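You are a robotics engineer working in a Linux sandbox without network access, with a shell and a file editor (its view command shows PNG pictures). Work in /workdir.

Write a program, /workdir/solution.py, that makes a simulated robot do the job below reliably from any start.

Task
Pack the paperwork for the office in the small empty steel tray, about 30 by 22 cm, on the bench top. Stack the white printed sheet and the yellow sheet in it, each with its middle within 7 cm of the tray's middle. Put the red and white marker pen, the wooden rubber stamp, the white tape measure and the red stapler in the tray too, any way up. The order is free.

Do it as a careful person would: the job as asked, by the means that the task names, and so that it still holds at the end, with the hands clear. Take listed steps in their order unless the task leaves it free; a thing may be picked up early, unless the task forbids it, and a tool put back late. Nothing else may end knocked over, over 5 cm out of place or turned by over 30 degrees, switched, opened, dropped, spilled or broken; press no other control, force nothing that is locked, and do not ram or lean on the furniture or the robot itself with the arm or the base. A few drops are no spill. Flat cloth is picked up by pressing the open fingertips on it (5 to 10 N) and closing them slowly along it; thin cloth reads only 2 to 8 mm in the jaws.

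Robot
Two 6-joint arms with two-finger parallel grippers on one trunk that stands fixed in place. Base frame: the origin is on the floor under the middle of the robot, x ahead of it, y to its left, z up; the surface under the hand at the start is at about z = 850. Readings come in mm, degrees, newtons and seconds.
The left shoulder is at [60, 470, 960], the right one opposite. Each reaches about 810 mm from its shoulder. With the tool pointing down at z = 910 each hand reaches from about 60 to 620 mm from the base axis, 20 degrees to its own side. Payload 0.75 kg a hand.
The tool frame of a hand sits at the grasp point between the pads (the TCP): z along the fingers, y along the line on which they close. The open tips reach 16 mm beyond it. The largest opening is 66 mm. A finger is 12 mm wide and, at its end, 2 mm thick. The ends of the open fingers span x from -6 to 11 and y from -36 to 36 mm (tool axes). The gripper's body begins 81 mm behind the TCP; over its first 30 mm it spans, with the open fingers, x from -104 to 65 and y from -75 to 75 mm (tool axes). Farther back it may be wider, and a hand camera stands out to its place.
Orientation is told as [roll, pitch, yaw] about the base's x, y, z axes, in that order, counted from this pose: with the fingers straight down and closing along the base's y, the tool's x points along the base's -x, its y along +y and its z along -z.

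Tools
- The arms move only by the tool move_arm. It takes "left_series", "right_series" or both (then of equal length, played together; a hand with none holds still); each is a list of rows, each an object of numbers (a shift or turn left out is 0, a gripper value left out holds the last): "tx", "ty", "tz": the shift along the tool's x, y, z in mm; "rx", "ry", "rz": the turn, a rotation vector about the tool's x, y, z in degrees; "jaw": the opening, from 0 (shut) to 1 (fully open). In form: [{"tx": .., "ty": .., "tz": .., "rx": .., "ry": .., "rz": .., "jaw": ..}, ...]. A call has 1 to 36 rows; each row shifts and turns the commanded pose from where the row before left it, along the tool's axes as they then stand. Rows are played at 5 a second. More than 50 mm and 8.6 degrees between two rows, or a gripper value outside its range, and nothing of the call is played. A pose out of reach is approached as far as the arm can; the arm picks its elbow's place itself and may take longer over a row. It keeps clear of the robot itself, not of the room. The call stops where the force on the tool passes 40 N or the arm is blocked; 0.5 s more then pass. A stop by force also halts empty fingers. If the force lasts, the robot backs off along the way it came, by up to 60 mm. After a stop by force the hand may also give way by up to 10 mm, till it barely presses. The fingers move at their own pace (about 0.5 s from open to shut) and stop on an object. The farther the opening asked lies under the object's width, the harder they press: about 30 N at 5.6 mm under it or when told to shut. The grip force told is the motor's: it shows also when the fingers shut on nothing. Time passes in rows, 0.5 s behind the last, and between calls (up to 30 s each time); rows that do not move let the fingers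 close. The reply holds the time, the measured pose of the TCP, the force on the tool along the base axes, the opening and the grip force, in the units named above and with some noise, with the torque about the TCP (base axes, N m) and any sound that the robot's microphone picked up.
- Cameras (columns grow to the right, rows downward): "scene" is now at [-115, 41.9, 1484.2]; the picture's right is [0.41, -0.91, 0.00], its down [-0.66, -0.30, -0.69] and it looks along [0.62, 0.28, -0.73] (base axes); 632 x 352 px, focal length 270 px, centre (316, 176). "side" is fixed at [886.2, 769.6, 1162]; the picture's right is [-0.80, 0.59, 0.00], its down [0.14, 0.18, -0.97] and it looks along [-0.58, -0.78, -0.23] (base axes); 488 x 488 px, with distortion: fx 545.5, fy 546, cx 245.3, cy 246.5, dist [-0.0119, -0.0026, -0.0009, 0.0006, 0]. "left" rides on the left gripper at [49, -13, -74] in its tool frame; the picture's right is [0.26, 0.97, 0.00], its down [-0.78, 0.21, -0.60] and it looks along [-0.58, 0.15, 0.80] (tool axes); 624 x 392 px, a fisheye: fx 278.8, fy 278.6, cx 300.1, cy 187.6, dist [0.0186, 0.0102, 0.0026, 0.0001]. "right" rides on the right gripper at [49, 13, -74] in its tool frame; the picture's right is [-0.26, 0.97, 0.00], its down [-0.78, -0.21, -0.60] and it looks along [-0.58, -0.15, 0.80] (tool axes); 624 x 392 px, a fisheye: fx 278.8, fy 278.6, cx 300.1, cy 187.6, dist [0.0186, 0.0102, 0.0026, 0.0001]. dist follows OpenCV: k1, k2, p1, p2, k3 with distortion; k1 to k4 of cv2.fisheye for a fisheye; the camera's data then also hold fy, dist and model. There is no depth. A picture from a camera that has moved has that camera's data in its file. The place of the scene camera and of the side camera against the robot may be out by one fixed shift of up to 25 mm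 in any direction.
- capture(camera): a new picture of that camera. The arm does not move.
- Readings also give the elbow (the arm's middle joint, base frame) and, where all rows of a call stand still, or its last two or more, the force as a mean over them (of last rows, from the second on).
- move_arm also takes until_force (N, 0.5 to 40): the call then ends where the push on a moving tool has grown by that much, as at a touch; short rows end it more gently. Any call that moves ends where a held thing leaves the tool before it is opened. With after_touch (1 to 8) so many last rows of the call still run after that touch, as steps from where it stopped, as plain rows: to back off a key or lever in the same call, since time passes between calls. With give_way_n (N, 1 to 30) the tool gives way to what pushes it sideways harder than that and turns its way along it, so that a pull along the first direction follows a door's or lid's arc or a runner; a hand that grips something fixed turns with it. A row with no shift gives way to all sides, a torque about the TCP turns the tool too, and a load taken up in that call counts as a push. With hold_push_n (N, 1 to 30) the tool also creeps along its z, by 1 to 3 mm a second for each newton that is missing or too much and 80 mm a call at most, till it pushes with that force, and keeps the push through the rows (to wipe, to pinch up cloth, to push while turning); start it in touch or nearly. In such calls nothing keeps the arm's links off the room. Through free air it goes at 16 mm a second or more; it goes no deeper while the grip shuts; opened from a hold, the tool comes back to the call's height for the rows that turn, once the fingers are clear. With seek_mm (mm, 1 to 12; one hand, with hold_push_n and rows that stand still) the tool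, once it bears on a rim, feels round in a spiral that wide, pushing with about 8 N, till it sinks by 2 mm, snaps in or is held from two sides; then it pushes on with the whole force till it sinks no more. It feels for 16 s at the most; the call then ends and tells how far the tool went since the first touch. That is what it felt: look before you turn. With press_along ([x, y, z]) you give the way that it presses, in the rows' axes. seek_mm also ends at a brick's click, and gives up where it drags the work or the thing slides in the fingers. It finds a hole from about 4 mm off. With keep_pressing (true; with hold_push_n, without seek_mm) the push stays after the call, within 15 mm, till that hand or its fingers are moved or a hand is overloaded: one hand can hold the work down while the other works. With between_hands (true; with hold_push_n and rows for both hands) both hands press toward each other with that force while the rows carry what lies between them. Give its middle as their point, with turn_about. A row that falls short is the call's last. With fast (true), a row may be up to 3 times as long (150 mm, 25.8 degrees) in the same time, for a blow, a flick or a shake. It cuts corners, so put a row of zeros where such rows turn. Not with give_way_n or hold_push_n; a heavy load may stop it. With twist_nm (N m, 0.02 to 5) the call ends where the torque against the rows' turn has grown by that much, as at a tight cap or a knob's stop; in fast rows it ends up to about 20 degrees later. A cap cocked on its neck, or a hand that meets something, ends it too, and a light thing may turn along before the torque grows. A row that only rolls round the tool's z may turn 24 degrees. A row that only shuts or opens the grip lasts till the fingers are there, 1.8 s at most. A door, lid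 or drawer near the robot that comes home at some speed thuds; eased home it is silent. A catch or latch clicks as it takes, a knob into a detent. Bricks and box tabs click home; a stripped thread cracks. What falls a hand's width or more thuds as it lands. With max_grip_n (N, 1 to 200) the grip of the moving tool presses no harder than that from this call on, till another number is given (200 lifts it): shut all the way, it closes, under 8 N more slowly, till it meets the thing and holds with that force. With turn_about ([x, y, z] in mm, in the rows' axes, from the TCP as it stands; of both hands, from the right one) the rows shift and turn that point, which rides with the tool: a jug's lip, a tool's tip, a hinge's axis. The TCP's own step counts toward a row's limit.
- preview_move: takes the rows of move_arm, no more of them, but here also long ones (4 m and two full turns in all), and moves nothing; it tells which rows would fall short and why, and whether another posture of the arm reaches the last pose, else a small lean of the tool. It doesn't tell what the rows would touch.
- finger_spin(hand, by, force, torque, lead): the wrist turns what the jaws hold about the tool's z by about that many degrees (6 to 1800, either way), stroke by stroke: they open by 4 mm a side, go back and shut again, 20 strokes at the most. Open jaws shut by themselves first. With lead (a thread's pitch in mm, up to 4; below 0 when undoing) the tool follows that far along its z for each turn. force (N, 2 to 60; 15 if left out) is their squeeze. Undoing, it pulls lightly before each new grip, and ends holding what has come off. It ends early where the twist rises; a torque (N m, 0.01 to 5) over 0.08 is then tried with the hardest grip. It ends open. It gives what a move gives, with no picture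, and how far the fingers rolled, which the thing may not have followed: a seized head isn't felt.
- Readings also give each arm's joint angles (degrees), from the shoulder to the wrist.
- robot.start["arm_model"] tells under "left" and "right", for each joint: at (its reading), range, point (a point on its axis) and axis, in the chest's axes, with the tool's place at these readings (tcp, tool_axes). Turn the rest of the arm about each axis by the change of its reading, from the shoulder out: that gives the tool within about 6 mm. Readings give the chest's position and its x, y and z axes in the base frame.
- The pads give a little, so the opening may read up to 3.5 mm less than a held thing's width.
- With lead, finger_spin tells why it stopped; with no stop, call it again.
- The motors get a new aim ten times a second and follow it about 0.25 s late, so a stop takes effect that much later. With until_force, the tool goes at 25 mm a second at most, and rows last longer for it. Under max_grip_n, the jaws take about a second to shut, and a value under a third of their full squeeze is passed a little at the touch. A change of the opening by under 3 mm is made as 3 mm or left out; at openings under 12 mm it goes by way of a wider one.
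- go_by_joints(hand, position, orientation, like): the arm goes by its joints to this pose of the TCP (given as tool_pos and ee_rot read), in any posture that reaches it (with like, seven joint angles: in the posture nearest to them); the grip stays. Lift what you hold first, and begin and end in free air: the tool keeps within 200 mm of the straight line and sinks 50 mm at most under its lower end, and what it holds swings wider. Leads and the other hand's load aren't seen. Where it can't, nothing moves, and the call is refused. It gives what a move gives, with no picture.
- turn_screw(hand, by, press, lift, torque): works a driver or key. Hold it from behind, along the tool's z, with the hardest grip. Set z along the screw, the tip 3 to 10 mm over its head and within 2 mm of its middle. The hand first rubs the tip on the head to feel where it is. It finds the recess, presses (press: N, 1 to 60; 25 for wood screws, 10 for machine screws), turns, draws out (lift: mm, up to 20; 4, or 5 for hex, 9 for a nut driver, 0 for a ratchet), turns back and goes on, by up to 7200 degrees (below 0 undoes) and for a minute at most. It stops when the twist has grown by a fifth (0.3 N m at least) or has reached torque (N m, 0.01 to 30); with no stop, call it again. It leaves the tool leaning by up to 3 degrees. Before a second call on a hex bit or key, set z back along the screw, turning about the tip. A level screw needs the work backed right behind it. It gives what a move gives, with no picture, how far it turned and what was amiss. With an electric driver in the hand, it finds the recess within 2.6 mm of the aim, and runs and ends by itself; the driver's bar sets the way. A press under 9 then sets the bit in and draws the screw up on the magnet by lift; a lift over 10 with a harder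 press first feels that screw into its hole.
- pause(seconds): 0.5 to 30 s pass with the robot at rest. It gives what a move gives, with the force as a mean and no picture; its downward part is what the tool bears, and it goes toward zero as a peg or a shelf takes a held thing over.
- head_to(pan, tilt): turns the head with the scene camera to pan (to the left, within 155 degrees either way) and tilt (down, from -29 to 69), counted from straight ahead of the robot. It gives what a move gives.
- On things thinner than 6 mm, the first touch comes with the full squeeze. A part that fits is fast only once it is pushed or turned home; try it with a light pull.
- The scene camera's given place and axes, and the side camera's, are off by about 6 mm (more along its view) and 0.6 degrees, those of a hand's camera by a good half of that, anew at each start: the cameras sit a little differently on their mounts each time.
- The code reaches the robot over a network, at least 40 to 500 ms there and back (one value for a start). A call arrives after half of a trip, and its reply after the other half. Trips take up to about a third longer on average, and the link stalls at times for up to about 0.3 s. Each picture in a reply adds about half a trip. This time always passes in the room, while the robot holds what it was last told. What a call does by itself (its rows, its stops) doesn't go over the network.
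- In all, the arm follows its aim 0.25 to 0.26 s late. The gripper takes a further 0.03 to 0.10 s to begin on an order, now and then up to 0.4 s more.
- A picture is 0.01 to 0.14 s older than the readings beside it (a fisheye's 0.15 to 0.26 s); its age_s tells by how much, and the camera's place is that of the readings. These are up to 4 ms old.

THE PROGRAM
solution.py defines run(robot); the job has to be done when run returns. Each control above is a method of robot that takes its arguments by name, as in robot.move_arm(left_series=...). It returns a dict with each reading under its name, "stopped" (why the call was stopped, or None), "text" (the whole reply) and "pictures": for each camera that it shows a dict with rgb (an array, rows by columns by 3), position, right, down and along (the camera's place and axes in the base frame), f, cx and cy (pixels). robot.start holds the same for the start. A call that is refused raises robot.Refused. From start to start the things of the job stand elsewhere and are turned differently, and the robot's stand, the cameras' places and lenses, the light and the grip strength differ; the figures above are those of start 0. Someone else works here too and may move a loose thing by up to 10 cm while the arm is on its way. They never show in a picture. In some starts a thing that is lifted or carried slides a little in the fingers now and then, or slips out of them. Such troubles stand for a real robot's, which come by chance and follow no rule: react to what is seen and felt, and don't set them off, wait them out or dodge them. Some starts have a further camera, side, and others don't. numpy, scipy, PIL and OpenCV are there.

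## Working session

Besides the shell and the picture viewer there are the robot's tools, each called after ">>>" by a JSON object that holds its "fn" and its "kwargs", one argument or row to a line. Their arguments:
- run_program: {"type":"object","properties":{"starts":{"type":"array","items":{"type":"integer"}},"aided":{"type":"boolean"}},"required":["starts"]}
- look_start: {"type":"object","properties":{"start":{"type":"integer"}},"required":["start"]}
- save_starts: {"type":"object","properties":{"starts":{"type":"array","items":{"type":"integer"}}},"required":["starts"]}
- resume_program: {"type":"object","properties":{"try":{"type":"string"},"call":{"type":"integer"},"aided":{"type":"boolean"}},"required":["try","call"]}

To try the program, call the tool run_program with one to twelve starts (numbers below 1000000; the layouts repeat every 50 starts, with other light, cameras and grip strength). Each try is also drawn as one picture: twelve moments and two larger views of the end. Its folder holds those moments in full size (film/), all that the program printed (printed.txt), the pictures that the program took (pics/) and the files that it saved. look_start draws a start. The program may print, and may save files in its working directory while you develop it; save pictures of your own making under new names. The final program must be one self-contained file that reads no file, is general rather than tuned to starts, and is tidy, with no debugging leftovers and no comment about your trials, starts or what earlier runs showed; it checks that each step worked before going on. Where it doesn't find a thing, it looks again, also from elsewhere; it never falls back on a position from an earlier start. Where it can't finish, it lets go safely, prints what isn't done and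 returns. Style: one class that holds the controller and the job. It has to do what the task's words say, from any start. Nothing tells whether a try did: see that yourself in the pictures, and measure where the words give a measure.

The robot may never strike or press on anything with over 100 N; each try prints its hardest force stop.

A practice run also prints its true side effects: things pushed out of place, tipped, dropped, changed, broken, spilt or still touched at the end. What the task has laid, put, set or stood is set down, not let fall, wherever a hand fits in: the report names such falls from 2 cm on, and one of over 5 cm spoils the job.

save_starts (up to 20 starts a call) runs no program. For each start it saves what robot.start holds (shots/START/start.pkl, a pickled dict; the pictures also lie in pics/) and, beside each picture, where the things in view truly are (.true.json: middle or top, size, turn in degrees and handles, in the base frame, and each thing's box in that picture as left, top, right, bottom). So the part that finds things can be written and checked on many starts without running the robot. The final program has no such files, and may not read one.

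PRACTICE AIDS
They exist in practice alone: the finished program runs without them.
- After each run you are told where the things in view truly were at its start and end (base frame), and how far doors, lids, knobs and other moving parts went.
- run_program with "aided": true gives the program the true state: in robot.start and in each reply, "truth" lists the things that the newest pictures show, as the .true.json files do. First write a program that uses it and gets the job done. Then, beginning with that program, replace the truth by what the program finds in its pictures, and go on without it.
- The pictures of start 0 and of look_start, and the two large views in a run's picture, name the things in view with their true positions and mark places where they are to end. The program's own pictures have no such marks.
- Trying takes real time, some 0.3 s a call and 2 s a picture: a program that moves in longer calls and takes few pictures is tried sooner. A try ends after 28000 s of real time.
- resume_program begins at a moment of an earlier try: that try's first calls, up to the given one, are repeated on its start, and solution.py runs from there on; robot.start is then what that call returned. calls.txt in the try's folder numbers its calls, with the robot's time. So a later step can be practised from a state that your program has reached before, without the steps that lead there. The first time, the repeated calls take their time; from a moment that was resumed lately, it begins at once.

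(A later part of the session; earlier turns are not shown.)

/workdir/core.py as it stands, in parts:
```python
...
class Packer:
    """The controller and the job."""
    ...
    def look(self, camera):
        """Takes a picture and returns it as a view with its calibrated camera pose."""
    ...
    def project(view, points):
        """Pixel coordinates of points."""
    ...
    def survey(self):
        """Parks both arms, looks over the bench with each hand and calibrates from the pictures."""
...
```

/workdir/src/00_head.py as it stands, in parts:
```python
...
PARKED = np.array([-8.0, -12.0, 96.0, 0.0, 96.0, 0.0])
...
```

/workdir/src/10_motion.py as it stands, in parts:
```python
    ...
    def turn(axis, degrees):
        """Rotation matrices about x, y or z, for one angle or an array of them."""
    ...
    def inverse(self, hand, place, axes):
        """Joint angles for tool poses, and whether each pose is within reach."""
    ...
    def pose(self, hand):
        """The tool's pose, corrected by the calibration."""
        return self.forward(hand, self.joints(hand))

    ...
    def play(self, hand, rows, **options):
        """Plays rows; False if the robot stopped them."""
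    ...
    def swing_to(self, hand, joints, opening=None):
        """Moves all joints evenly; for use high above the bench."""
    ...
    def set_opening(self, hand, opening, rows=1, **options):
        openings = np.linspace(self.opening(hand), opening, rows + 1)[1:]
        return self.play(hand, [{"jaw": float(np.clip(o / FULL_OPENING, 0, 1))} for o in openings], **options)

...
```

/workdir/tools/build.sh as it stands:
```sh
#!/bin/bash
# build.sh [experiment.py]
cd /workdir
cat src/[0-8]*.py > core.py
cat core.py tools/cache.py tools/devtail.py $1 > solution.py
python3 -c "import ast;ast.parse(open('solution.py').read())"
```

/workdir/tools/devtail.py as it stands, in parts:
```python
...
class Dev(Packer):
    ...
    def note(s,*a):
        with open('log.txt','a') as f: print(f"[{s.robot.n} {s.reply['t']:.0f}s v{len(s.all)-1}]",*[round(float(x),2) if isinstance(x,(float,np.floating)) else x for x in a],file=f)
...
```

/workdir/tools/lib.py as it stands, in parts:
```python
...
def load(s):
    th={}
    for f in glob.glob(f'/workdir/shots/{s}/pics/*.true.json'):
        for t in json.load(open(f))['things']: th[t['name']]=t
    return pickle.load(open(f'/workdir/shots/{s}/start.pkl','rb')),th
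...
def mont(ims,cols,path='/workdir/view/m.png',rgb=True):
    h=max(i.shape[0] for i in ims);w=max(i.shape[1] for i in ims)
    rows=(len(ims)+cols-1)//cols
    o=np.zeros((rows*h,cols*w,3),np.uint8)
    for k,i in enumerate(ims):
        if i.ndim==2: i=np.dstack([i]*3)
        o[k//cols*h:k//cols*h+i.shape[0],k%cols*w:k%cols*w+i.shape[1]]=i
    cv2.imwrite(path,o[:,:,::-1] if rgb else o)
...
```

```bash
cd /workdir && cat tools/lib.py && python3 -c "
import pickle,numpy as np
d=pickle.load(open('runs/006_start0/data.pkl','rb'))
v=d['views'][20]
import json
for k,t in v['truth'].items(): print(json.dumps(t)[:700])
import sys; sys.path.insert(0,'tools')
from lib import *
mont([x['rgb'] for x in d['views'][1:11]]+[x['rgb'] for x in d['views'][11:13]],3)
"
```

```text
import json,glob,pickle,cv2,numpy as np
from scipy.spatial.transform import Rotation as Rot
from scipy.optimize import least_squares
np.set_printoptions(precision=1,suppress=True,linewidth=160)
def load(s):
    th={}
    for f in glob.glob(f'/workdir/shots/{s}/pics/*.true.json'):
        for t in json.load(open(f))['things']: th[t['name']]=t
    return pickle.load(open(f'/workdir/shots/{s}/start.pkl','rb')),th
def loadpic(path):
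    p=json.load(open(path[:-4]+'.json')); p['rgb']=cv2.imread(path)[:,:,::-1].copy(); return p
class Cam:
    def __init__(s,p):
        s.rgb=p['rgb'];s.pos=np.array(p['position'],float)
        R=np.array([p['right'],p['down'],p['along']],float).T
        s.R=Rot.from_matrix(R).as_matrix()
        s.f=np.array([p['f'],p.get('fy',p['f'])]);s.c=np.array([p['cx'],p['cy']]);s.model=p.get('model');s.k=p.get('dist')
    def proj(s,P,R=None,pos=None):
        R=s.R if R is None else R; pos=s.pos if pos is None else pos
        q=(np.asarray(P,float)-pos)@R
        if s.model=='fisheye':
            r=np.hypot(q[...,0],q[...,1])+1e-9;t=np.arctan2(r,q[...,2]);k=s.k;t2=t*t
            d=t*(1+t2*(k[0]+t2*(k[1]+t2*(k[2]+t2*k[3]))))
            return q[...,:2]*(d/r)[...,None]*s.f+s.c
        return q[...,:2]/q[...,2:]*s.f+s.c
    def top(s,x0,x1,y0,y1,z=850,res=1.0):
        X,Y=np.meshgrid(np.arange(x1,x0,-res),np.arange(y1,y0,-res),indexing='ij')
        uv=s.proj(np.stack([X,Y,np.full_like(X,z)],-1)).astype(np.float32)
        return cv2.remap(s.rgb,uv[...,0],uv[...,1],cv2.INTER_CUBIC)
def mont(ims,cols,path='/workdir/view/m.png',rgb=True):
    h=max(i.shape[0] for i in ims);w=max(i.shape[1] for i in ims)
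    rows=(len(ims)+cols-1)//cols
    o=np.zeros((rows*h,cols*w,3),np.uint8)
    for k,i in enumerate(ims):
        if i.ndim==2: i=np.dstack([i]*3)
        o[k//cols*h:k//cols*h+i.shape[0],k%cols*w:k%cols*w+i.shape[1]]=i
    cv2.imwrite(path,o[:,:,::-1] if rgb else o)
def boxpts(t):
    c=np.array(t['centre']);sz=np.array(t['size'])/2
    R=Rot.from_euler('z',t['yaw'],degrees=True).as_matrix()
    return np.array([c+R@(sz*[a,b,z]) for z in(-1,1) for a,b in((1,1),(1,-1),(-1,-1),(-1,1))])
{"name": "cube test sheet", "centre": [360.0, -40.0, 850.0], "corners": [[443.0, 58.0, 850.0], [295.0, 71.0, 850.0], [277.0, -138.0, 850.0], [425.0, -151.0, 850.0]], "top_z": 851.0, "own_corners": [[443.0, 58.0, 850.0], [295.0, 71.0, 850.0], [277.0, -138.0, 850.0], [425.0, -151.0, 850.0]], "lies_open": 1.0}
{"name": "sample tray", "centre": [390.0, 200.0, 872.0], "size": [300.0, 220.0, 45.0], "yaw": 0.0, "tilt": 0, "foot_top_z": [850.0, 895.0]}
{"name": "delivery note", "centre": [360.0, 440.0, 850.0], "corners": [[446.0, 345.0, 850.0], [421.0, 553.0, 850.0], [274.0, 535.0, 850.0], [299.0, 327.0, 850.0]], "top_z": 851.0, "own_corners": [[421.0, 553.0, 850.0], [274.0, 535.0, 850.0], [299.0, 327.0, 850.0], [446.0, 345.0, 850.0]], "lies_open": 1.0}
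{"name": "marker pen", "centre": [537.0, -186.0, 859.0], "size": [135.0, 20.0, 18.0], "yaw": -43.0, "tilt": 0, "foot_top_z": [850.0, 868.0]}
{"name": "rubber stamp", "centre": [254.0, -65.0, 889.0], "size": [62.0, 32.0, 78.0], "yaw": -82.0, "tilt": 0, "foot_top_z": [850.0, 928.0], "handles": [[254.0, -65.0, 911.0]]}
{"name": "stapler", "centre": [551.0, -12.0, 866.0], "size": [150.0, 38.0, 32.0], "yaw": 137.0, "tilt": 0, "foot_top_z": [850.0, 882.0]}
{"name": "tape measure", "centre": [591.0, 243.0, 883.0], "size": [72.0, 32.0, 67.0], "yaw": -91.0, "tilt": 1, "foot_top_z": [850.0, 917.0]}
{"name": "stapler arm", "centre": [550.0, -11.0, 891.0], "handles": [[580.0, -39.0, 906.0]], "moves": "turns", "axis": [0.68, 0.73, 0.0], "pivot": [508.0, 28.0, 874.0], "now": -0.0, "shut_open": [0.0, 9.0]}
{"name": "rebound hammer plunger", "centre": [650.0, 318.0, 875.0], "moves": "slides", "axis": [0.0, 1.0, 0.0], "now": -0.0, "shut_open": [0.0, 60.0]}
{"name": "rebound hammer", "centre": [650.0, 470.0, 877.0], "size": [240.0, 52.0, 54.0], "yaw": -90.0, "tilt": 0, "foot_top_z": [850.0, 903.0]}
{"name": "mould oil pot", "centre": [680.0, 180.0, 872.0], "size": [80.0, 80.0, 45.0], "yaw": -90.0, "tilt": 0, "foot_top_z": [850.0, 895.0]}
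{"name": "ultrasonic pulse tester sliding probe", "centre": [820.0, 295.0, 914.0], "handles": [[820.0, 285.0, 974.0]], "moves": "slides", "axis": [0.0, 1.0, 0.0], "now": 0.0, "shut_open": [0.0, 46.0]}
{"name": "duster", "centre": [365.0, 865.0, 863.0], "corners": [[439.0, 859.0, 863.0], [426.0, 937.0, 852.0], [316.0, 918.0, 851.0], [283.0, 816.0, 864.0]], "top_z": 893.0, "own_corners": [[426.0, 937.0, 852.0], [437.0, 862.0, 856.0], [282.0, 823.0, 851.0], [316.0, 918.0, 851.0]], "lies_open": 0.36}
{"name": "probe thermometer", "centre": [290.0, -620.0, 860.0], "size": [220.0, 36.0, 20.0], "yaw": -90.0, "tilt": 0, "foot_top_z": [850.0, 870.0]}
{"name": "cover meter", "centre": [400.0, -681.0, 893.0], "size": [131.0, 70.0, 86.0], "yaw": -90.0, "tilt": 0, "foot_top_z": [850.0, 936.0], "handles": [[418.0, -680.0, 925.0]]}
{"name": "mould of fresh concrete", "centre": [590.0, -500.0, 906.0], "size": [144.0, 144.0, 113.0], "yaw": -90.0, "tilt": 0, "foot_top_z": [850.0, 963.0]}
{"name": "concrete cube", "centre": [350.0, -850.0, 900.0], "size": [100.0, 100.0, 100.0], "yaw": -90.0, "tilt": 0, "foot_top_z": [850.0, 950.0]}
{"name": "bench scale tare button", "centre": [694.0, -360.0, 914.0], "handles": [[694.0, -360.0, 916.0]], "moves": "slides", "axis": [0.51, 0.0, -0.86], "now": -0.0, "shut_open": [0.0, 2.0]}
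{"name": "ultrasonic pulse tester pulse button", "centre": [891.0, 325.0, 985.0], "handles": [[887.0, 325.0, 985.0]], "moves": "slides", "axis": [1.0, 0.0, 0.0], "now": -0.0, "shut_open": [0.0, 4.0]}
{"name": "ultrasonic pulse tester power switch", "centre": [955.0, 495.0, 1063.0], "handles": [[955.0, 495.0, 1070.0]], "moves": "turns", "axis": [0.0, 0.0, -1.0], "pivot": [955.0, 495.0, 1050.0], "now": 0.0, "shut_open": [0.0, 60.0]}
{"name": "cube height gauge jaw", "centre": [913.0, 40.0, 1069.0], "handles": [[890.0, 40.0, 1082.0]], "moves": "slides", "axis": [0.0, 0.0, -1.0], "now": 0.3, "shut_open": [0.0, 80.0]}
{"name": "bench scale", "centre": [838.0, -300.0, 1060.0], "size": [320.0, 360.0, 420.0], "yaw": -90.0, "tilt": 0, "foot_top_z": [850.0, 1270.0]}
{"name": "tag printer lid", "centre": [906.0, -640.0, 962.0], "handles": [[833.0, -640.0, 950.0]], "moves": "turns", "axis": [0.0, 1.0, 0.0], "pivot": [996.0, -640.0, 987.0], "now": -0.0, "shut_open": [0.0, 85.0]}
{"name": "tag printer print button", "centre": [841.0, -700.0, 890.0], "handles": [[837.0, -700.0, 890.0]], "moves": "slides", "axis": [1.0, 0.0, 0.0], "now": -0.0, "shut_open": [0.0, 4.0]}
```

View /workdir/view/m.png

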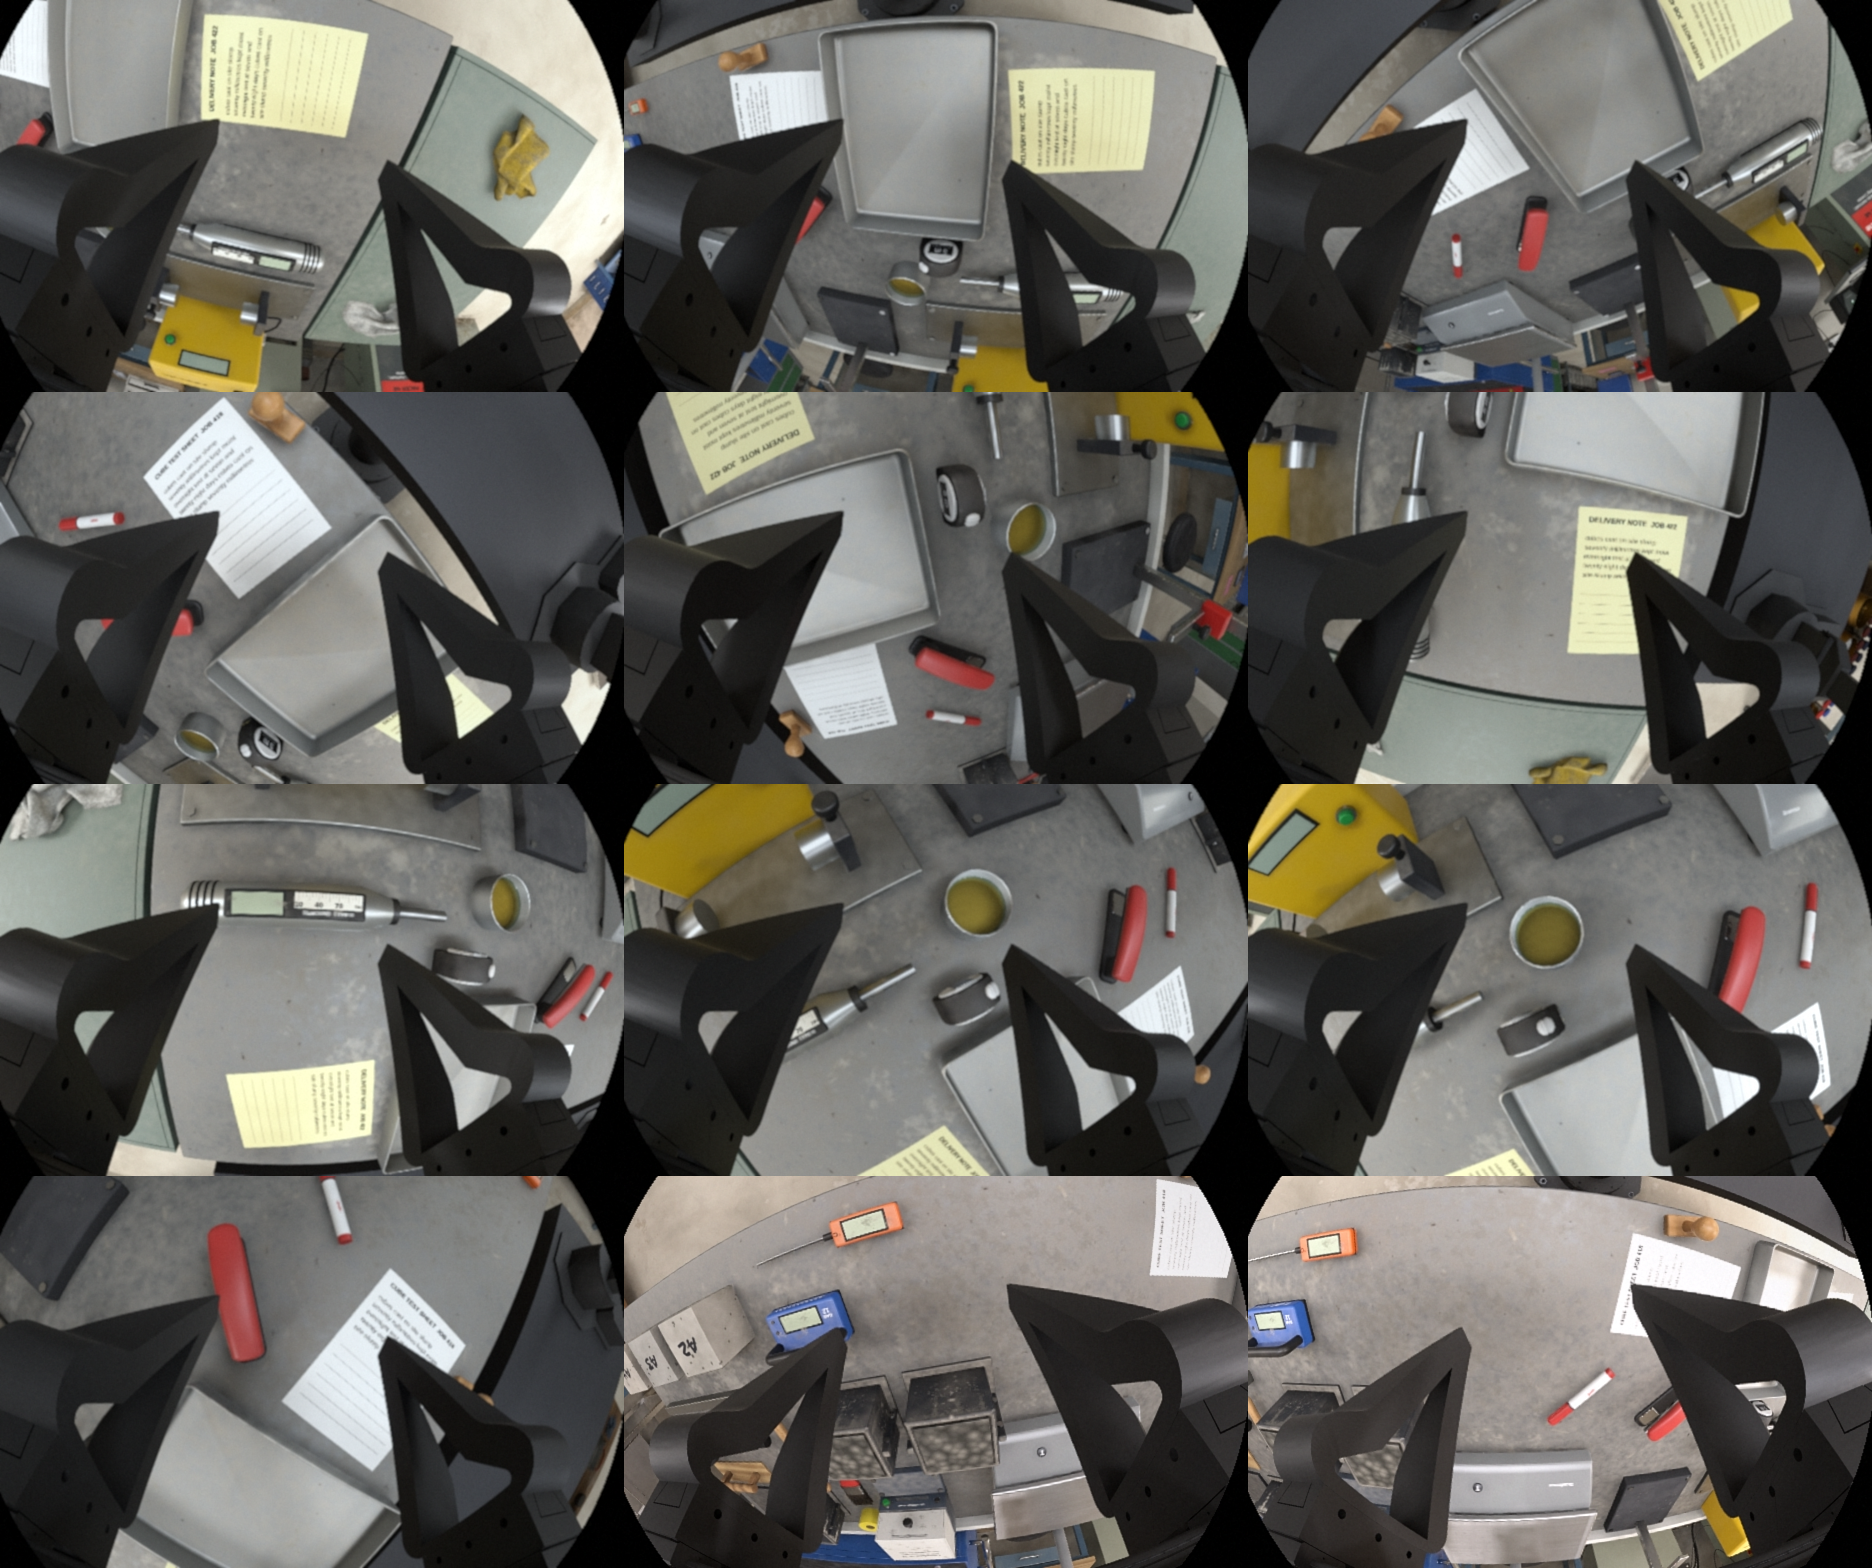

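```bash
cd /workdir && python3 -c "
import sys; sys.path.insert(0,'tools')
from lib import *
for s in range(20):
    st,th=load(s)
    o=f'{s:2d} tray {th[\"sample tray\"][\"centre\"][:2]} '
    for n,sh in (('tape measure',470),('stapler',-470),('marker pen',-470),('rubber stamp',-470)):
        if n not in th: o+=' -- ';continue
        c=np.array(th[n]['centre']);d=c[:2]-[60,sh];az=np.degrees(np.arctan2(d[1],d[0]))
        o+=f'| {n[:4]} {c[0]:.0f},{c[1]:.0f} r{np.hypot(*d):.0f} rel{(th[n][\"yaw\"]-az+90)%180-90:.0f} '
    print(o)
"
cat > /tmp/e.py <<'E'
def cam_to(d,h,target,eye,spins=range(-180,180,15)):
    # tool pose so that camera at eye sees the target along tool z
    best=None
    z=(target-eye)/np.linalg.norm(target-eye)
    for s in spins:
        x=np.array([np.cos(np.radians(s)),np.sin(np.radians(s)),0.01]);x-=z*(x@z);x/=np.linalg.norm(x)
        R=np.c_[x,np.cross(z,x),z]@d.turn('y',18)
        p=eye-R@d.mount[h][0]
        q,ok=d.inverse(h,p,R)
        if ok and q[2]>38 and p[2]>965:
            c=np.abs(q-d.goal[h]).sum()
            if best is None or c<best[0]: best=c,q
    if best is None: d.note('no pose',target,eye);return
    d.swing_to(h,best[1]);d.play(h,[{}]*2);d.look(h)
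def experiment(d):
    d.survey()
    for n,h in (('tape measure','left'),('stapler','right'),('marker pen','right'),('rubber stamp','right')):
        t=d.truth[n];c=np.array(t['centre'],float)
        cam_to(d,h,c,c+[1,0,200])
        for az in range(0,360,45):
            a=np.radians(az+t['yaw']);cam_to(d,h,c,c+[130*np.cos(a),130*np.sin(a),160])
        d.swing_to(h,PARKED)
    p=np.array([330,70,1050.])
    R=d.turn('z',-56)@d.turn('y',180)
    q,ok=d.inverse('left',p,R);d.swing_to('left',q)
    R=d.turn('z',62)@d.turn('y',180-65)
    q2,ok=d.inverse('right',np.array([250,-80,1100.]),R);d.note(q2,ok)
    d.swing_to('right',q2)
    for o in (66,0):
        for r in (-170,-90,0,90):
            q[5]=r;d.swing_to('left',q,o);d.play('left',[{}]*3);d.look('right')
        d.look('left')
    d.set_opening('left',33,3);d.look('left')
E
tools/build.sh /tmp/e.py
```

```text
 0 tray [390.0, 200.0] | tape 591,243 r577 rel-68 | stap 551,-12 r671 rel-86 | mark 537,-186 r555 rel-74 | rubb 254,-65 r449 rel34 
 1 tray [390.0, 200.0] | tape 552,370 r502 rel53 | stap 607,-15 r712 rel50 | mark 416,-230 r429 rel10 | rubb 287,-229 r331 rel32 
 2 tray [390.0, 200.0] | tape 596,212 r595 rel-54 | stap 530,-99 r599 rel-32 | mark 473,-265 r461 rel-73 | rubb 289,-179 r370 rel-53 
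 3 tray [390.0, 150.0] | tape 490,330 r452 rel73 | stap 523,-141 r568 rel-45 | mark 507,-277 r487 rel40 | rubb 263,-362 r230 rel85 
 4 tray [390.0, 100.0] | tape 581,188 r592 rel-67 | stap 591,-146 r622 rel85 | mark 434,-409 r379 rel61 | rubb 301,-287 r303 rel-87 
 5 tray [440.0, 150.0] | tape 749,217 r734 rel48 | stap 678,-137 r702 rel-20 | mark 581,-308 r546 rel-4 | rubb 338,-262 r347 rel73 
 6 tray [390.0, 150.0] | tape 577,370 r527 rel73 | stap 530,-128 r581 rel-35 | mark 524,-263 r508 rel-54 | rubb 295,-238 r330 rel88 
 7 tray [390.0, 150.0] | tape 541,350 r496 rel89 | stap 591,-237 r580 rel50 | mark 451,-326 r417 rel-75 | rubb 335,-269 r341 rel80 
 8 tray [471.0, 103.0] | tape 565,283 r539 rel69 | stap 669,-172 r678 rel4 | mark 564,-324 r525 rel-89 | rubb 341,-311 r323 rel51 
 9 tray [390.0, 150.0] | tape 597,231 r588 rel-12 | stap 623,-49 r703 rel-67 | mark 568,-239 r558 rel-76 | rubb 287,-353 r255 rel8 
10 tray [440.0, 150.0] | tape 629,357 r580 rel-57 | stap 665,-115 r701 rel-40 | mark 442,-278 r428 rel-24 | rubb 443,-330 r408 rel-17 
11 tray [399.0, 94.0] | tape 589,193 r597 rel-70 | stap 669,-159 r684 rel-5 | mark 544,-370 r494 rel-38 | rubb 388,-390 r338 rel68 
12 tray [440.0, 200.0] | tape 641,243 r624 rel-69 | stap 573,-107 r628 rel-44 | mark 518,-326 r480 rel-33 | rubb 382,-281 r373 rel-42 
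13 tray [390.0, 50.0] | tape 558,214 r560 rel64 | stap 636,-143 r662 rel-51 | mark 565,-419 r508 rel-75 | rubb 295,-378 r252 rel30 
14 tray [390.0, 200.0] | tape 710,305 r671 rel35 | stap 593,-200 r597 rel38 | mark 402,-314 r376 rel4 | rubb 358,-218 r390 rel15 
15 tray [390.0, 100.0] | tape 685,175 r691 rel-50 | stap 587,-134 r625 rel9 | mark 561,-312 r525 rel48 | rubb 448,-297 r425 rel-48 
16 tray [440.0, 150.0] | tape 617,379 r564 rel50 | stap 604,-5 r716 rel-49 | mark 514,-328 r476 rel4 | rubb 405,-275 r396 rel32 
17 tray [344.0, 51.0] | tape 518,243 r511 rel26 | stap 670,-168 r681 rel-28 | mark 516,-422 r459 rel39 | rubb 327,-364 r287 rel-51 
18 tray [390.0, 150.0] | tape 589,212 r589 rel-48 | stap 594,-118 r640 rel-10 | mark 560,-272 r538 rel-88 | rubb 367,-275 r364 rel-28 
19 tray [390.0, 200.0] | tape 588,269 r565 rel85 | stap 641,0 r747 rel-32 | mark 501,-268 r485 rel-7 | rubb 332,-346 r299 rel-89 
```

>>> {"fn": "run_program", "kwargs": {
  "starts": [3],
  "aided": true
}}

```text
start 3: the program ran to its end; ended at 267 s after 168 calls; force stops 0; side effects: none; picture: runs/007_start3/film.png
truly, at the start (base frame, mm): cube test sheet middle [360.0, -90.0, 850.0], its own corners [[443.0, 8.0, 850.0], [295.0, 21.0, 850.0], [277.0, -188.0, 850.0], [425.0, -201.0, 850.0]], 100% lying open; sample tray middle [390.0, 150.0, 872.0], turned 0.0 degrees; delivery note middle [360.0, 390.0, 850.0], its own corners [[421.0, 503.0, 850.0], [274.0, 485.0, 850.0], [299.0, 277.0, 850.0], [446.0, 295.0, 850.0]], 100% lying open; marker pen middle [507.0, -277.0, 859.0], turned -117.0 degrees; rubber stamp middle [263.0, -362.0, 889.0], turned -67.0 degrees; stapler middle [523.0, -141.0, 866.0], turned -10.0 degrees; tape measure middle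 [490.0, 330.0, 883.0], turned 55.0 degrees; stapler arm middle [524.0, -141.0, 891.0], turned to -0.0 degrees (shut 0.0, open 9.0)
truly, at the end (base frame, mm): cube test sheet middle [360.0, -90.0, 850.0], its own corners [[443.0, 8.0, 850.0], [295.0, 21.0, 850.0], [277.0, -188.0, 850.0], [425.0, -201.0, 850.0]], 100% lying open; sample tray middle [390.0, 150.0, 872.0], turned 0.0 degrees; delivery note middle [360.0, 390.0, 850.0], its own corners [[421.0, 503.0, 850.0], [274.0, 485.0, 850.0], [299.0, 277.0, 850.0], [446.0, 295.0, 850.0]], 100% lying open; marker pen middle [507.0, -277.0, 859.0], turned -117.0 degrees; rubber stamp middle [263.0, -362.0, 889.0], turned -67.0 degrees; stapler middle [523.0, -141.0, 866.0], turned -10.0 degrees; tape measure middle [490.0, 330.0, 883.0], turned 55.0 degrees; stapler arm middle [524.0, -141.0, 891.0], turned to -0.0 degrees (shut 0.0, open 9.0); mould oil pot middle [680.0, 130.0, 872.0], turned -90.0 degrees; rebound hammer plunger middle [650.0, 268.0, 875.0], slid to -0.0 (shut 0.0, open 60.0)
truly, parts that move: stapler arm turns from 0 (shut) to 9 (open) degrees: -0 at the start, -0 to -0 on the way, -0 at the end; rebound hammer plunger slides from 0 (shut) to 60 (open) mm: -0 at the start, -0 to -0 on the way, -0 at the end; bench scale tare button slides from 0 (shut) to 2 (open) mm: -0 at the start, -0 to -0 on the way, -0 at the end; ultrasonic pulse tester sliding probe slides from 0 (shut) to 46 (open) mm: 0 at the start, 0 to 0 on the way, 0 at the end; ultrasonic pulse tester power switch turns from 0 (shut) to 60 (open) degrees: 0 at the start, 0 to 0 on the way, 0 at the end; ultrasonic pulse tester pulse button slides from 0 (shut) to 4 (open) mm: -0 at the start, -0 to -0 on the way, -0 at the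 end; cube height gauge jaw slides from 0 (shut) to 80 (open) mm: 0.3 at the start, 0.3 to 0.3 on the way, 0.3 at the end; tag printer lid turns from 0 (shut) to 85 (open) degrees: -0 at the start, -0 to -0 on the way, -0 at the end
```

```bash
cd /workdir && cat > tools/off.py <<'E'
"""offline: a Packer fed with saved views"""
import sys,pickle,os,importlib,time
sys.path.insert(0,'/workdir');sys.path.insert(0,'/workdir/tools')
os.system('cd /workdir; cat src/[0-8]*.py > core.tmp$$; mv core.tmp$$ core.py')
from lib import *
import core
from core import *
def off(run):
    d=pickle.load(open(f'/workdir/runs/{run}/data.pkl','rb'))
    P=Packer.__new__(Packer);P.offsets=d['offsets'];P.mount=d['mount'];P.note=lambda *a:None;P.data=d
    V=[SimpleNamespace(**v) for v in d['views']]
    for v in V: v.opening=v.reply.get(v.camera+'_width')
    return P,V
SETS=['006_start0','005_start1','005_start2']+[f'006_start{i}' for i in range(3,14)]
def virt(P,v,c,half=60,n=300,up=(0,0,1)):
    """pinhole crop aimed at c; returns image and projector"""
    c=np.array(c,float);z=c-v.place;D=np.linalg.norm(z);z/=D
    up=np.array(up,float)
    if abs(z@up)>0.98: up=np.array([1,0,0.])
    x=np.cross(z,up);x/=np.linalg.norm(x);y=np.cross(z,x)
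    g=(np.arange(n)+.5-n/2)*2*half/n
    pts=c+g[None,:,None]*x+g[:,None,None]*y
    im=cv2.remap(v.rgb,P.project(v,pts),None,cv2.INTER_CUBIC)
    def pr(p):
        q=np.asarray(p,float)-v.place;s=D/(q@z)
        return np.stack([q@x*s,q@y*s],-1)*n/2/half+n/2-.5
    return im,pr
def poly(im,uv,col=(0,255,0),hull=True):
    p=np.round(np.asarray(uv)*16).astype(np.int32)
    cv2.polylines(im,[cv2.convexHull(p) if hull else p],True,col,1,cv2.LINE_AA,4)
E
grep -c "no pose" runs/007_start3/log.txt; python3 -c "
import sys; sys.path.insert(0,'tools')
from off import *
P,V=off('007_start3');T=V[-1].truth
ims=[]
for v in V[21:-11]:
    n=min(('tape measure','stapler','marker pen','rubber stamp'),key=lambda n:np.linalg.norm(P.project(v,np.array(T[n]['centre']))-[300,95]))
    im,pr=virt(P,v,T[n]['centre'],90 if n in('stapler','marker pen') else 55,300)
    im=(255*(im/255.)**0.75).astype(np.uint8);cv2.putText(im,str(v.index),(3,14),0,0.5,(0,255,0),1);ims.append(im)
mont(ims,6)
mont([(255*(v.rgb/255.)**0.6).astype(np.uint8) for v in V[-11:]],3,'view/m2.png')
"
```

```text
7
```

View /workdir/view/m.png

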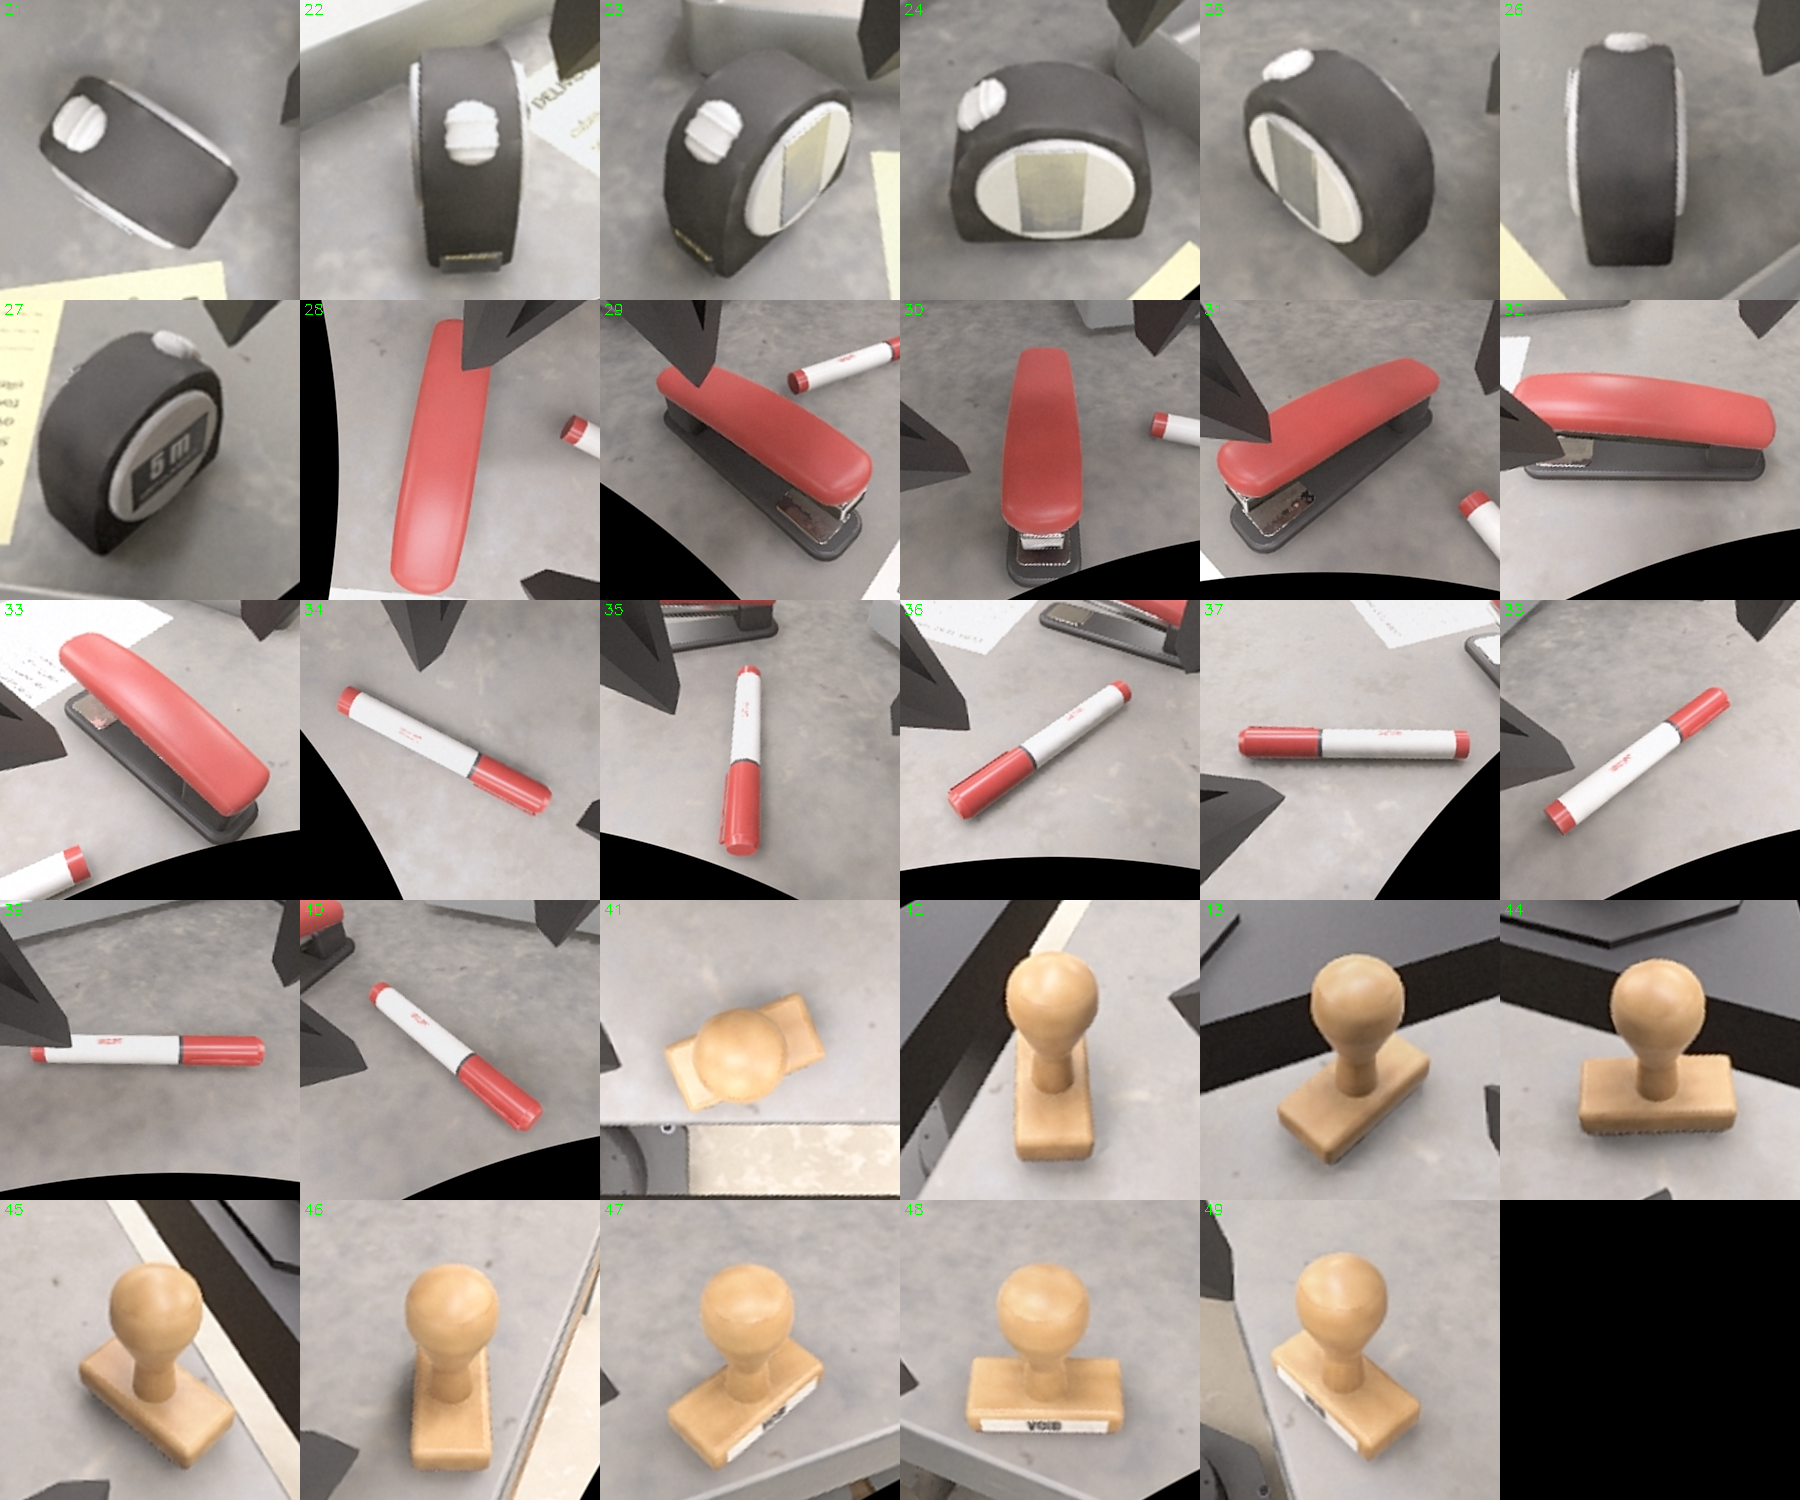

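View /workdir/view/m2.png

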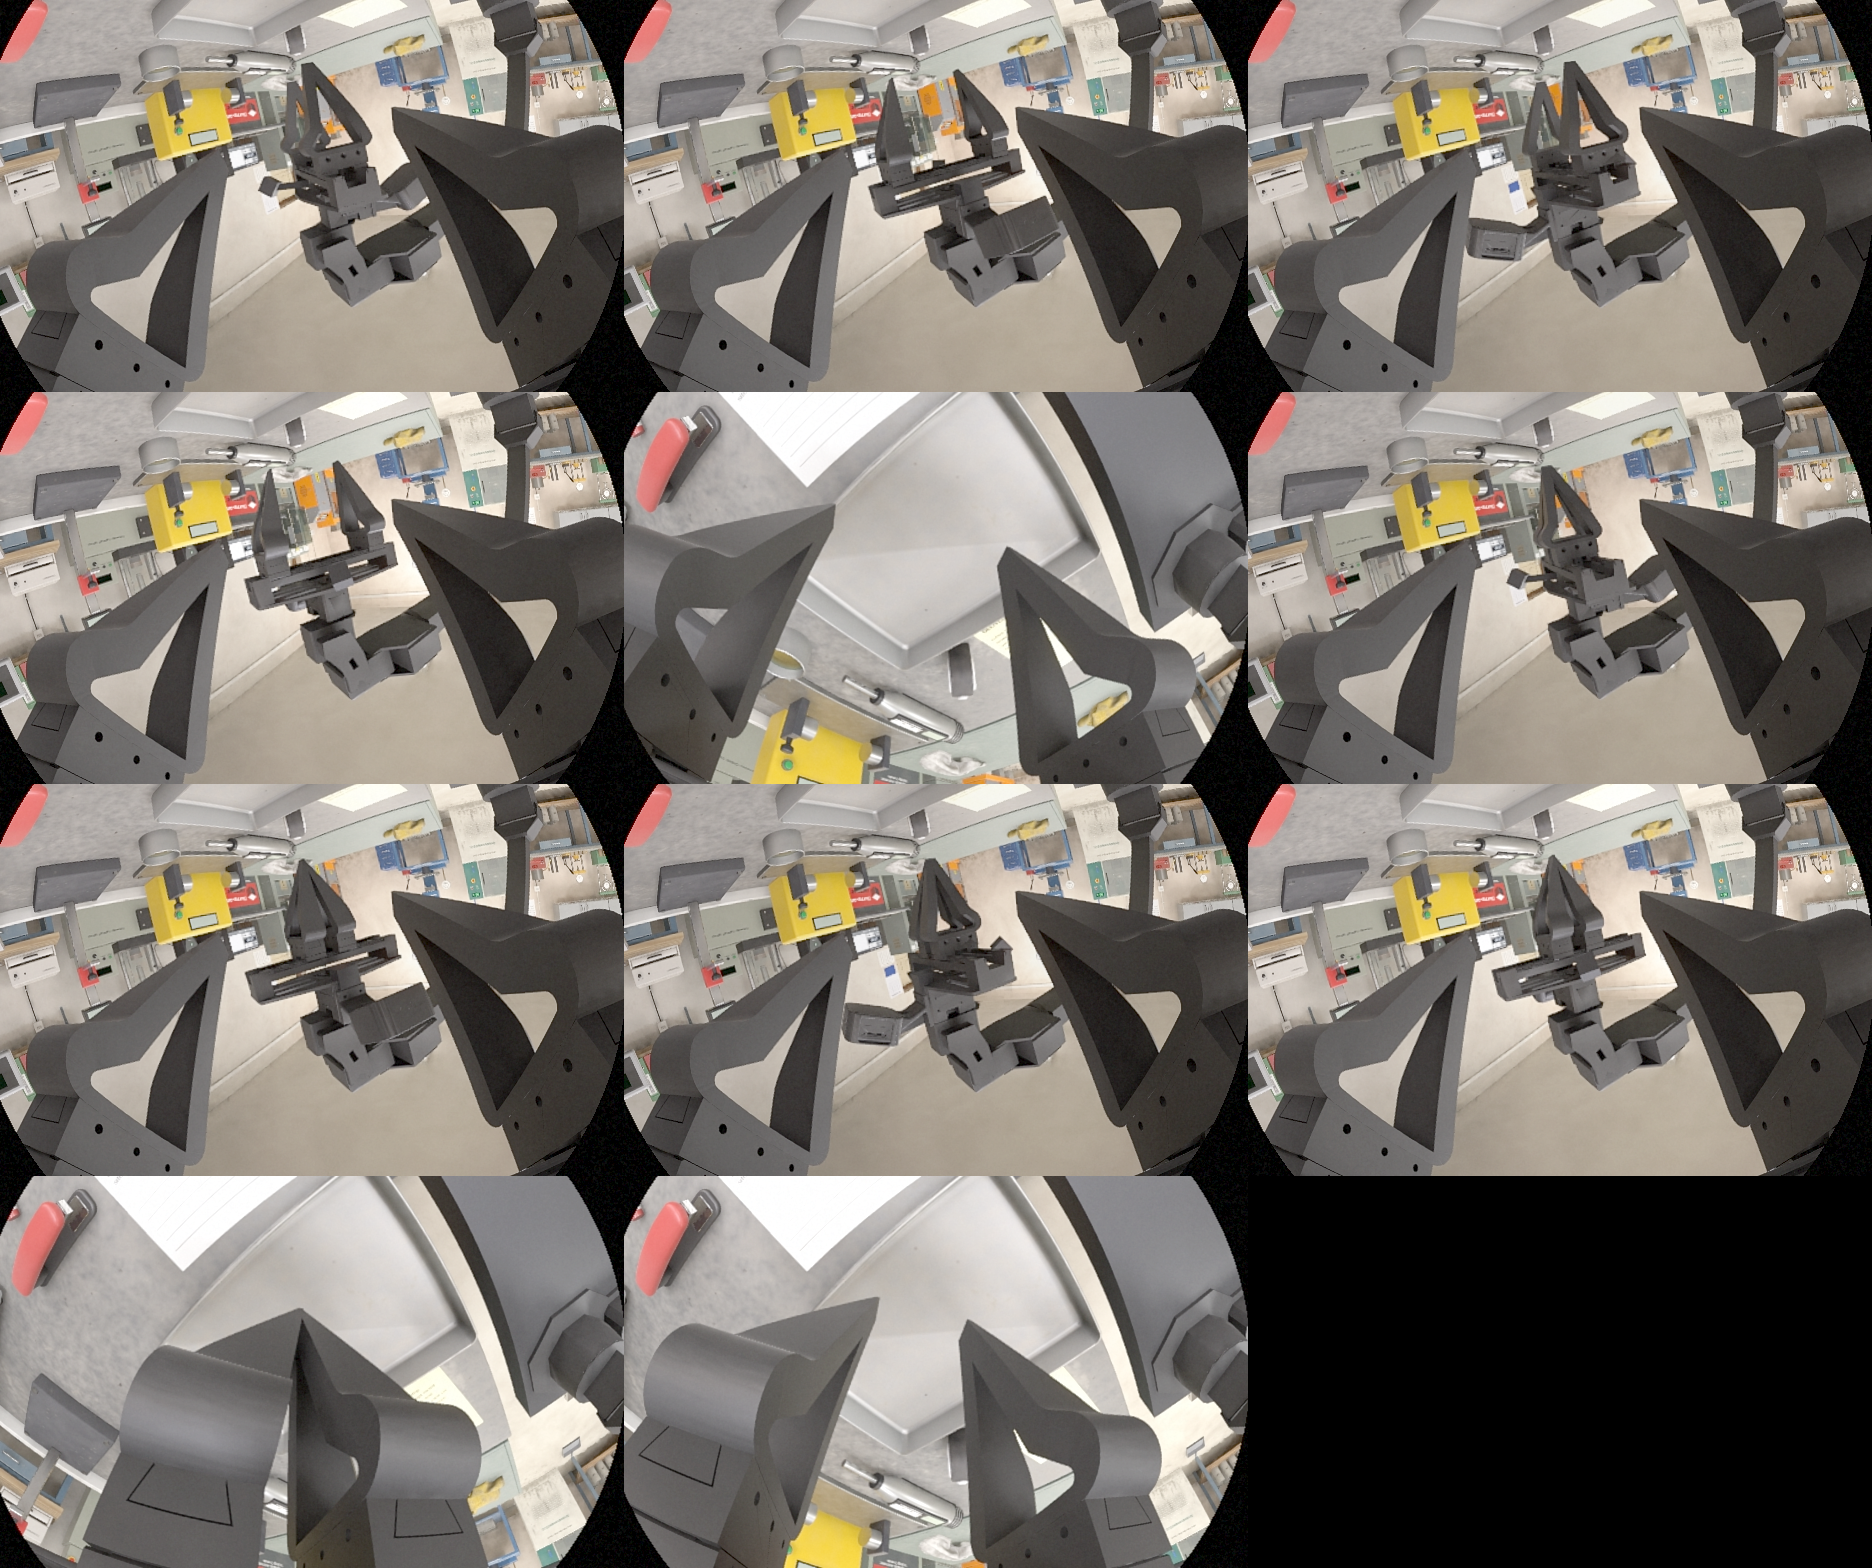

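```bash
cd /workdir && cat >> tools/off.py <<'E'
def plane(P,v,o,a,b,ra,rb,s=3,step=10):
    A=np.arange(ra[0],ra[1],1/s);B=np.arange(rb[1],rb[0],-1/s)
    pts=np.asarray(o,float)+A[None,:,None]*np.asarray(a,float)+B[:,None,None]*np.asarray(b,float)
    im=cv2.remap(v.rgb,P.project(v,pts),None,cv2.INTER_CUBIC);im=(255*(im/255.)**0.65).astype(np.uint8);g=im.copy()
    for t in range(ra[0],ra[1],step):
        x=int((t-ra[0])*s);cv2.line(g,(x,0),(x,9999),(0,255,255) if t else (255,255,0),1)
    for t in range(rb[0],rb[1],step):
        y=int((rb[1]-t)*s);cv2.line(g,(0,y),(9999,y),(0,255,255) if t else (255,255,0),1)
    im=cv2.addWeighted(im,.7,g,.3,0)
    for t in range(ra[0],ra[1],2*step): cv2.putText(im,str(t),(int((t-ra[0])*s)-8,10),0,.38,(0,0,255),1)
    for t in range(rb[0],rb[1],2*step): cv2.putText(im,str(t),(0,int((rb[1]-t)*s)+3),0,.38,(0,0,255),1)
    return im
E
python3 -c "
import sys; sys.path.insert(0,'tools')
from off import *
P,V=off('007_start3');T=V[-1].truth
ims=[]
for i in (-11,-9,-10,-8):
    v=V[i];P.reply=v.reply;p,R=P.pose('left');e=(v.place-p)@R;print(e)
    if i in(-11,-9): ims.append(plane(P,v,p+R[:,1]*np.sign(e[1])*(35 if i==-11 else 0),R[:,0],-R[:,2],(-160,100),(-40,220),2.4))
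    else: ims.append(plane(P,v,p,R[:,1],-R[:,2],(-120,140),(-40,220),2.4))
def ob(n,i,off,ra,rb,s,ax=0):
    t=T[n];c=np.array(t['centre']);c[2]=850;R=P.turn('z',t['yaw']);e=(V[i].place-c)@R;print(n,i,e)
    if ax==2: return plane(P,V[i],c+[0,0,off],R[:,0],R[:,1],ra,rb,s)
    return plane(P,V[i],c+R[:,1-ax]*np.sign(e[1-ax])*off,R[:,ax],R[:,2],ra,rb,s)
mont(ims,2,'view/m2.png')
mont([ob('tape measure',24,14,(-60,60),(-10,80),5),ob('tape measure',21,35,(-60,60),(-40,40),5,2),ob('stapler',32,16,(-100,100),(-20,100),3),ob('stapler',32,0,(-100,100),(-20,100),3),ob('stapler',28,45,(-100,100),(-60,60),3,2),ob('stapler',29,16,(-100,100),(-20,100),3),ob('marker pen',34,9,(-80,80),(-40,40),3.75,2),ob('rubber stamp',48,0,(-60,60),(0,90),5),ob('rubber stamp',48,13,(-60,60),(-10,80),5)],3)
"
```

```text
[ 69.1 249.2 -38.8]
[-111.  -233.3  -37.8]
[-233.5  110.5  -38.4]
[ 233.3 -111.4  -37.5]
tape measure 24 [  1.8 129.8 187.4]
tape measure 21 [  3.    0.1 228.8]
stapler 32 [   2.3 -125.5  176.2]
stapler 32 [   2.3 -125.5  176.2]
stapler 28 [ -0.5  -1.7 212.8]
stapler 29 [-94.4  90.2 173.7]
marker pen 34 [  0.8   4.  206.6]
rubber stamp 48 [   2.3 -126.5  200. ]
rubber stamp 48 [   2.3 -126.5  200. ]
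```

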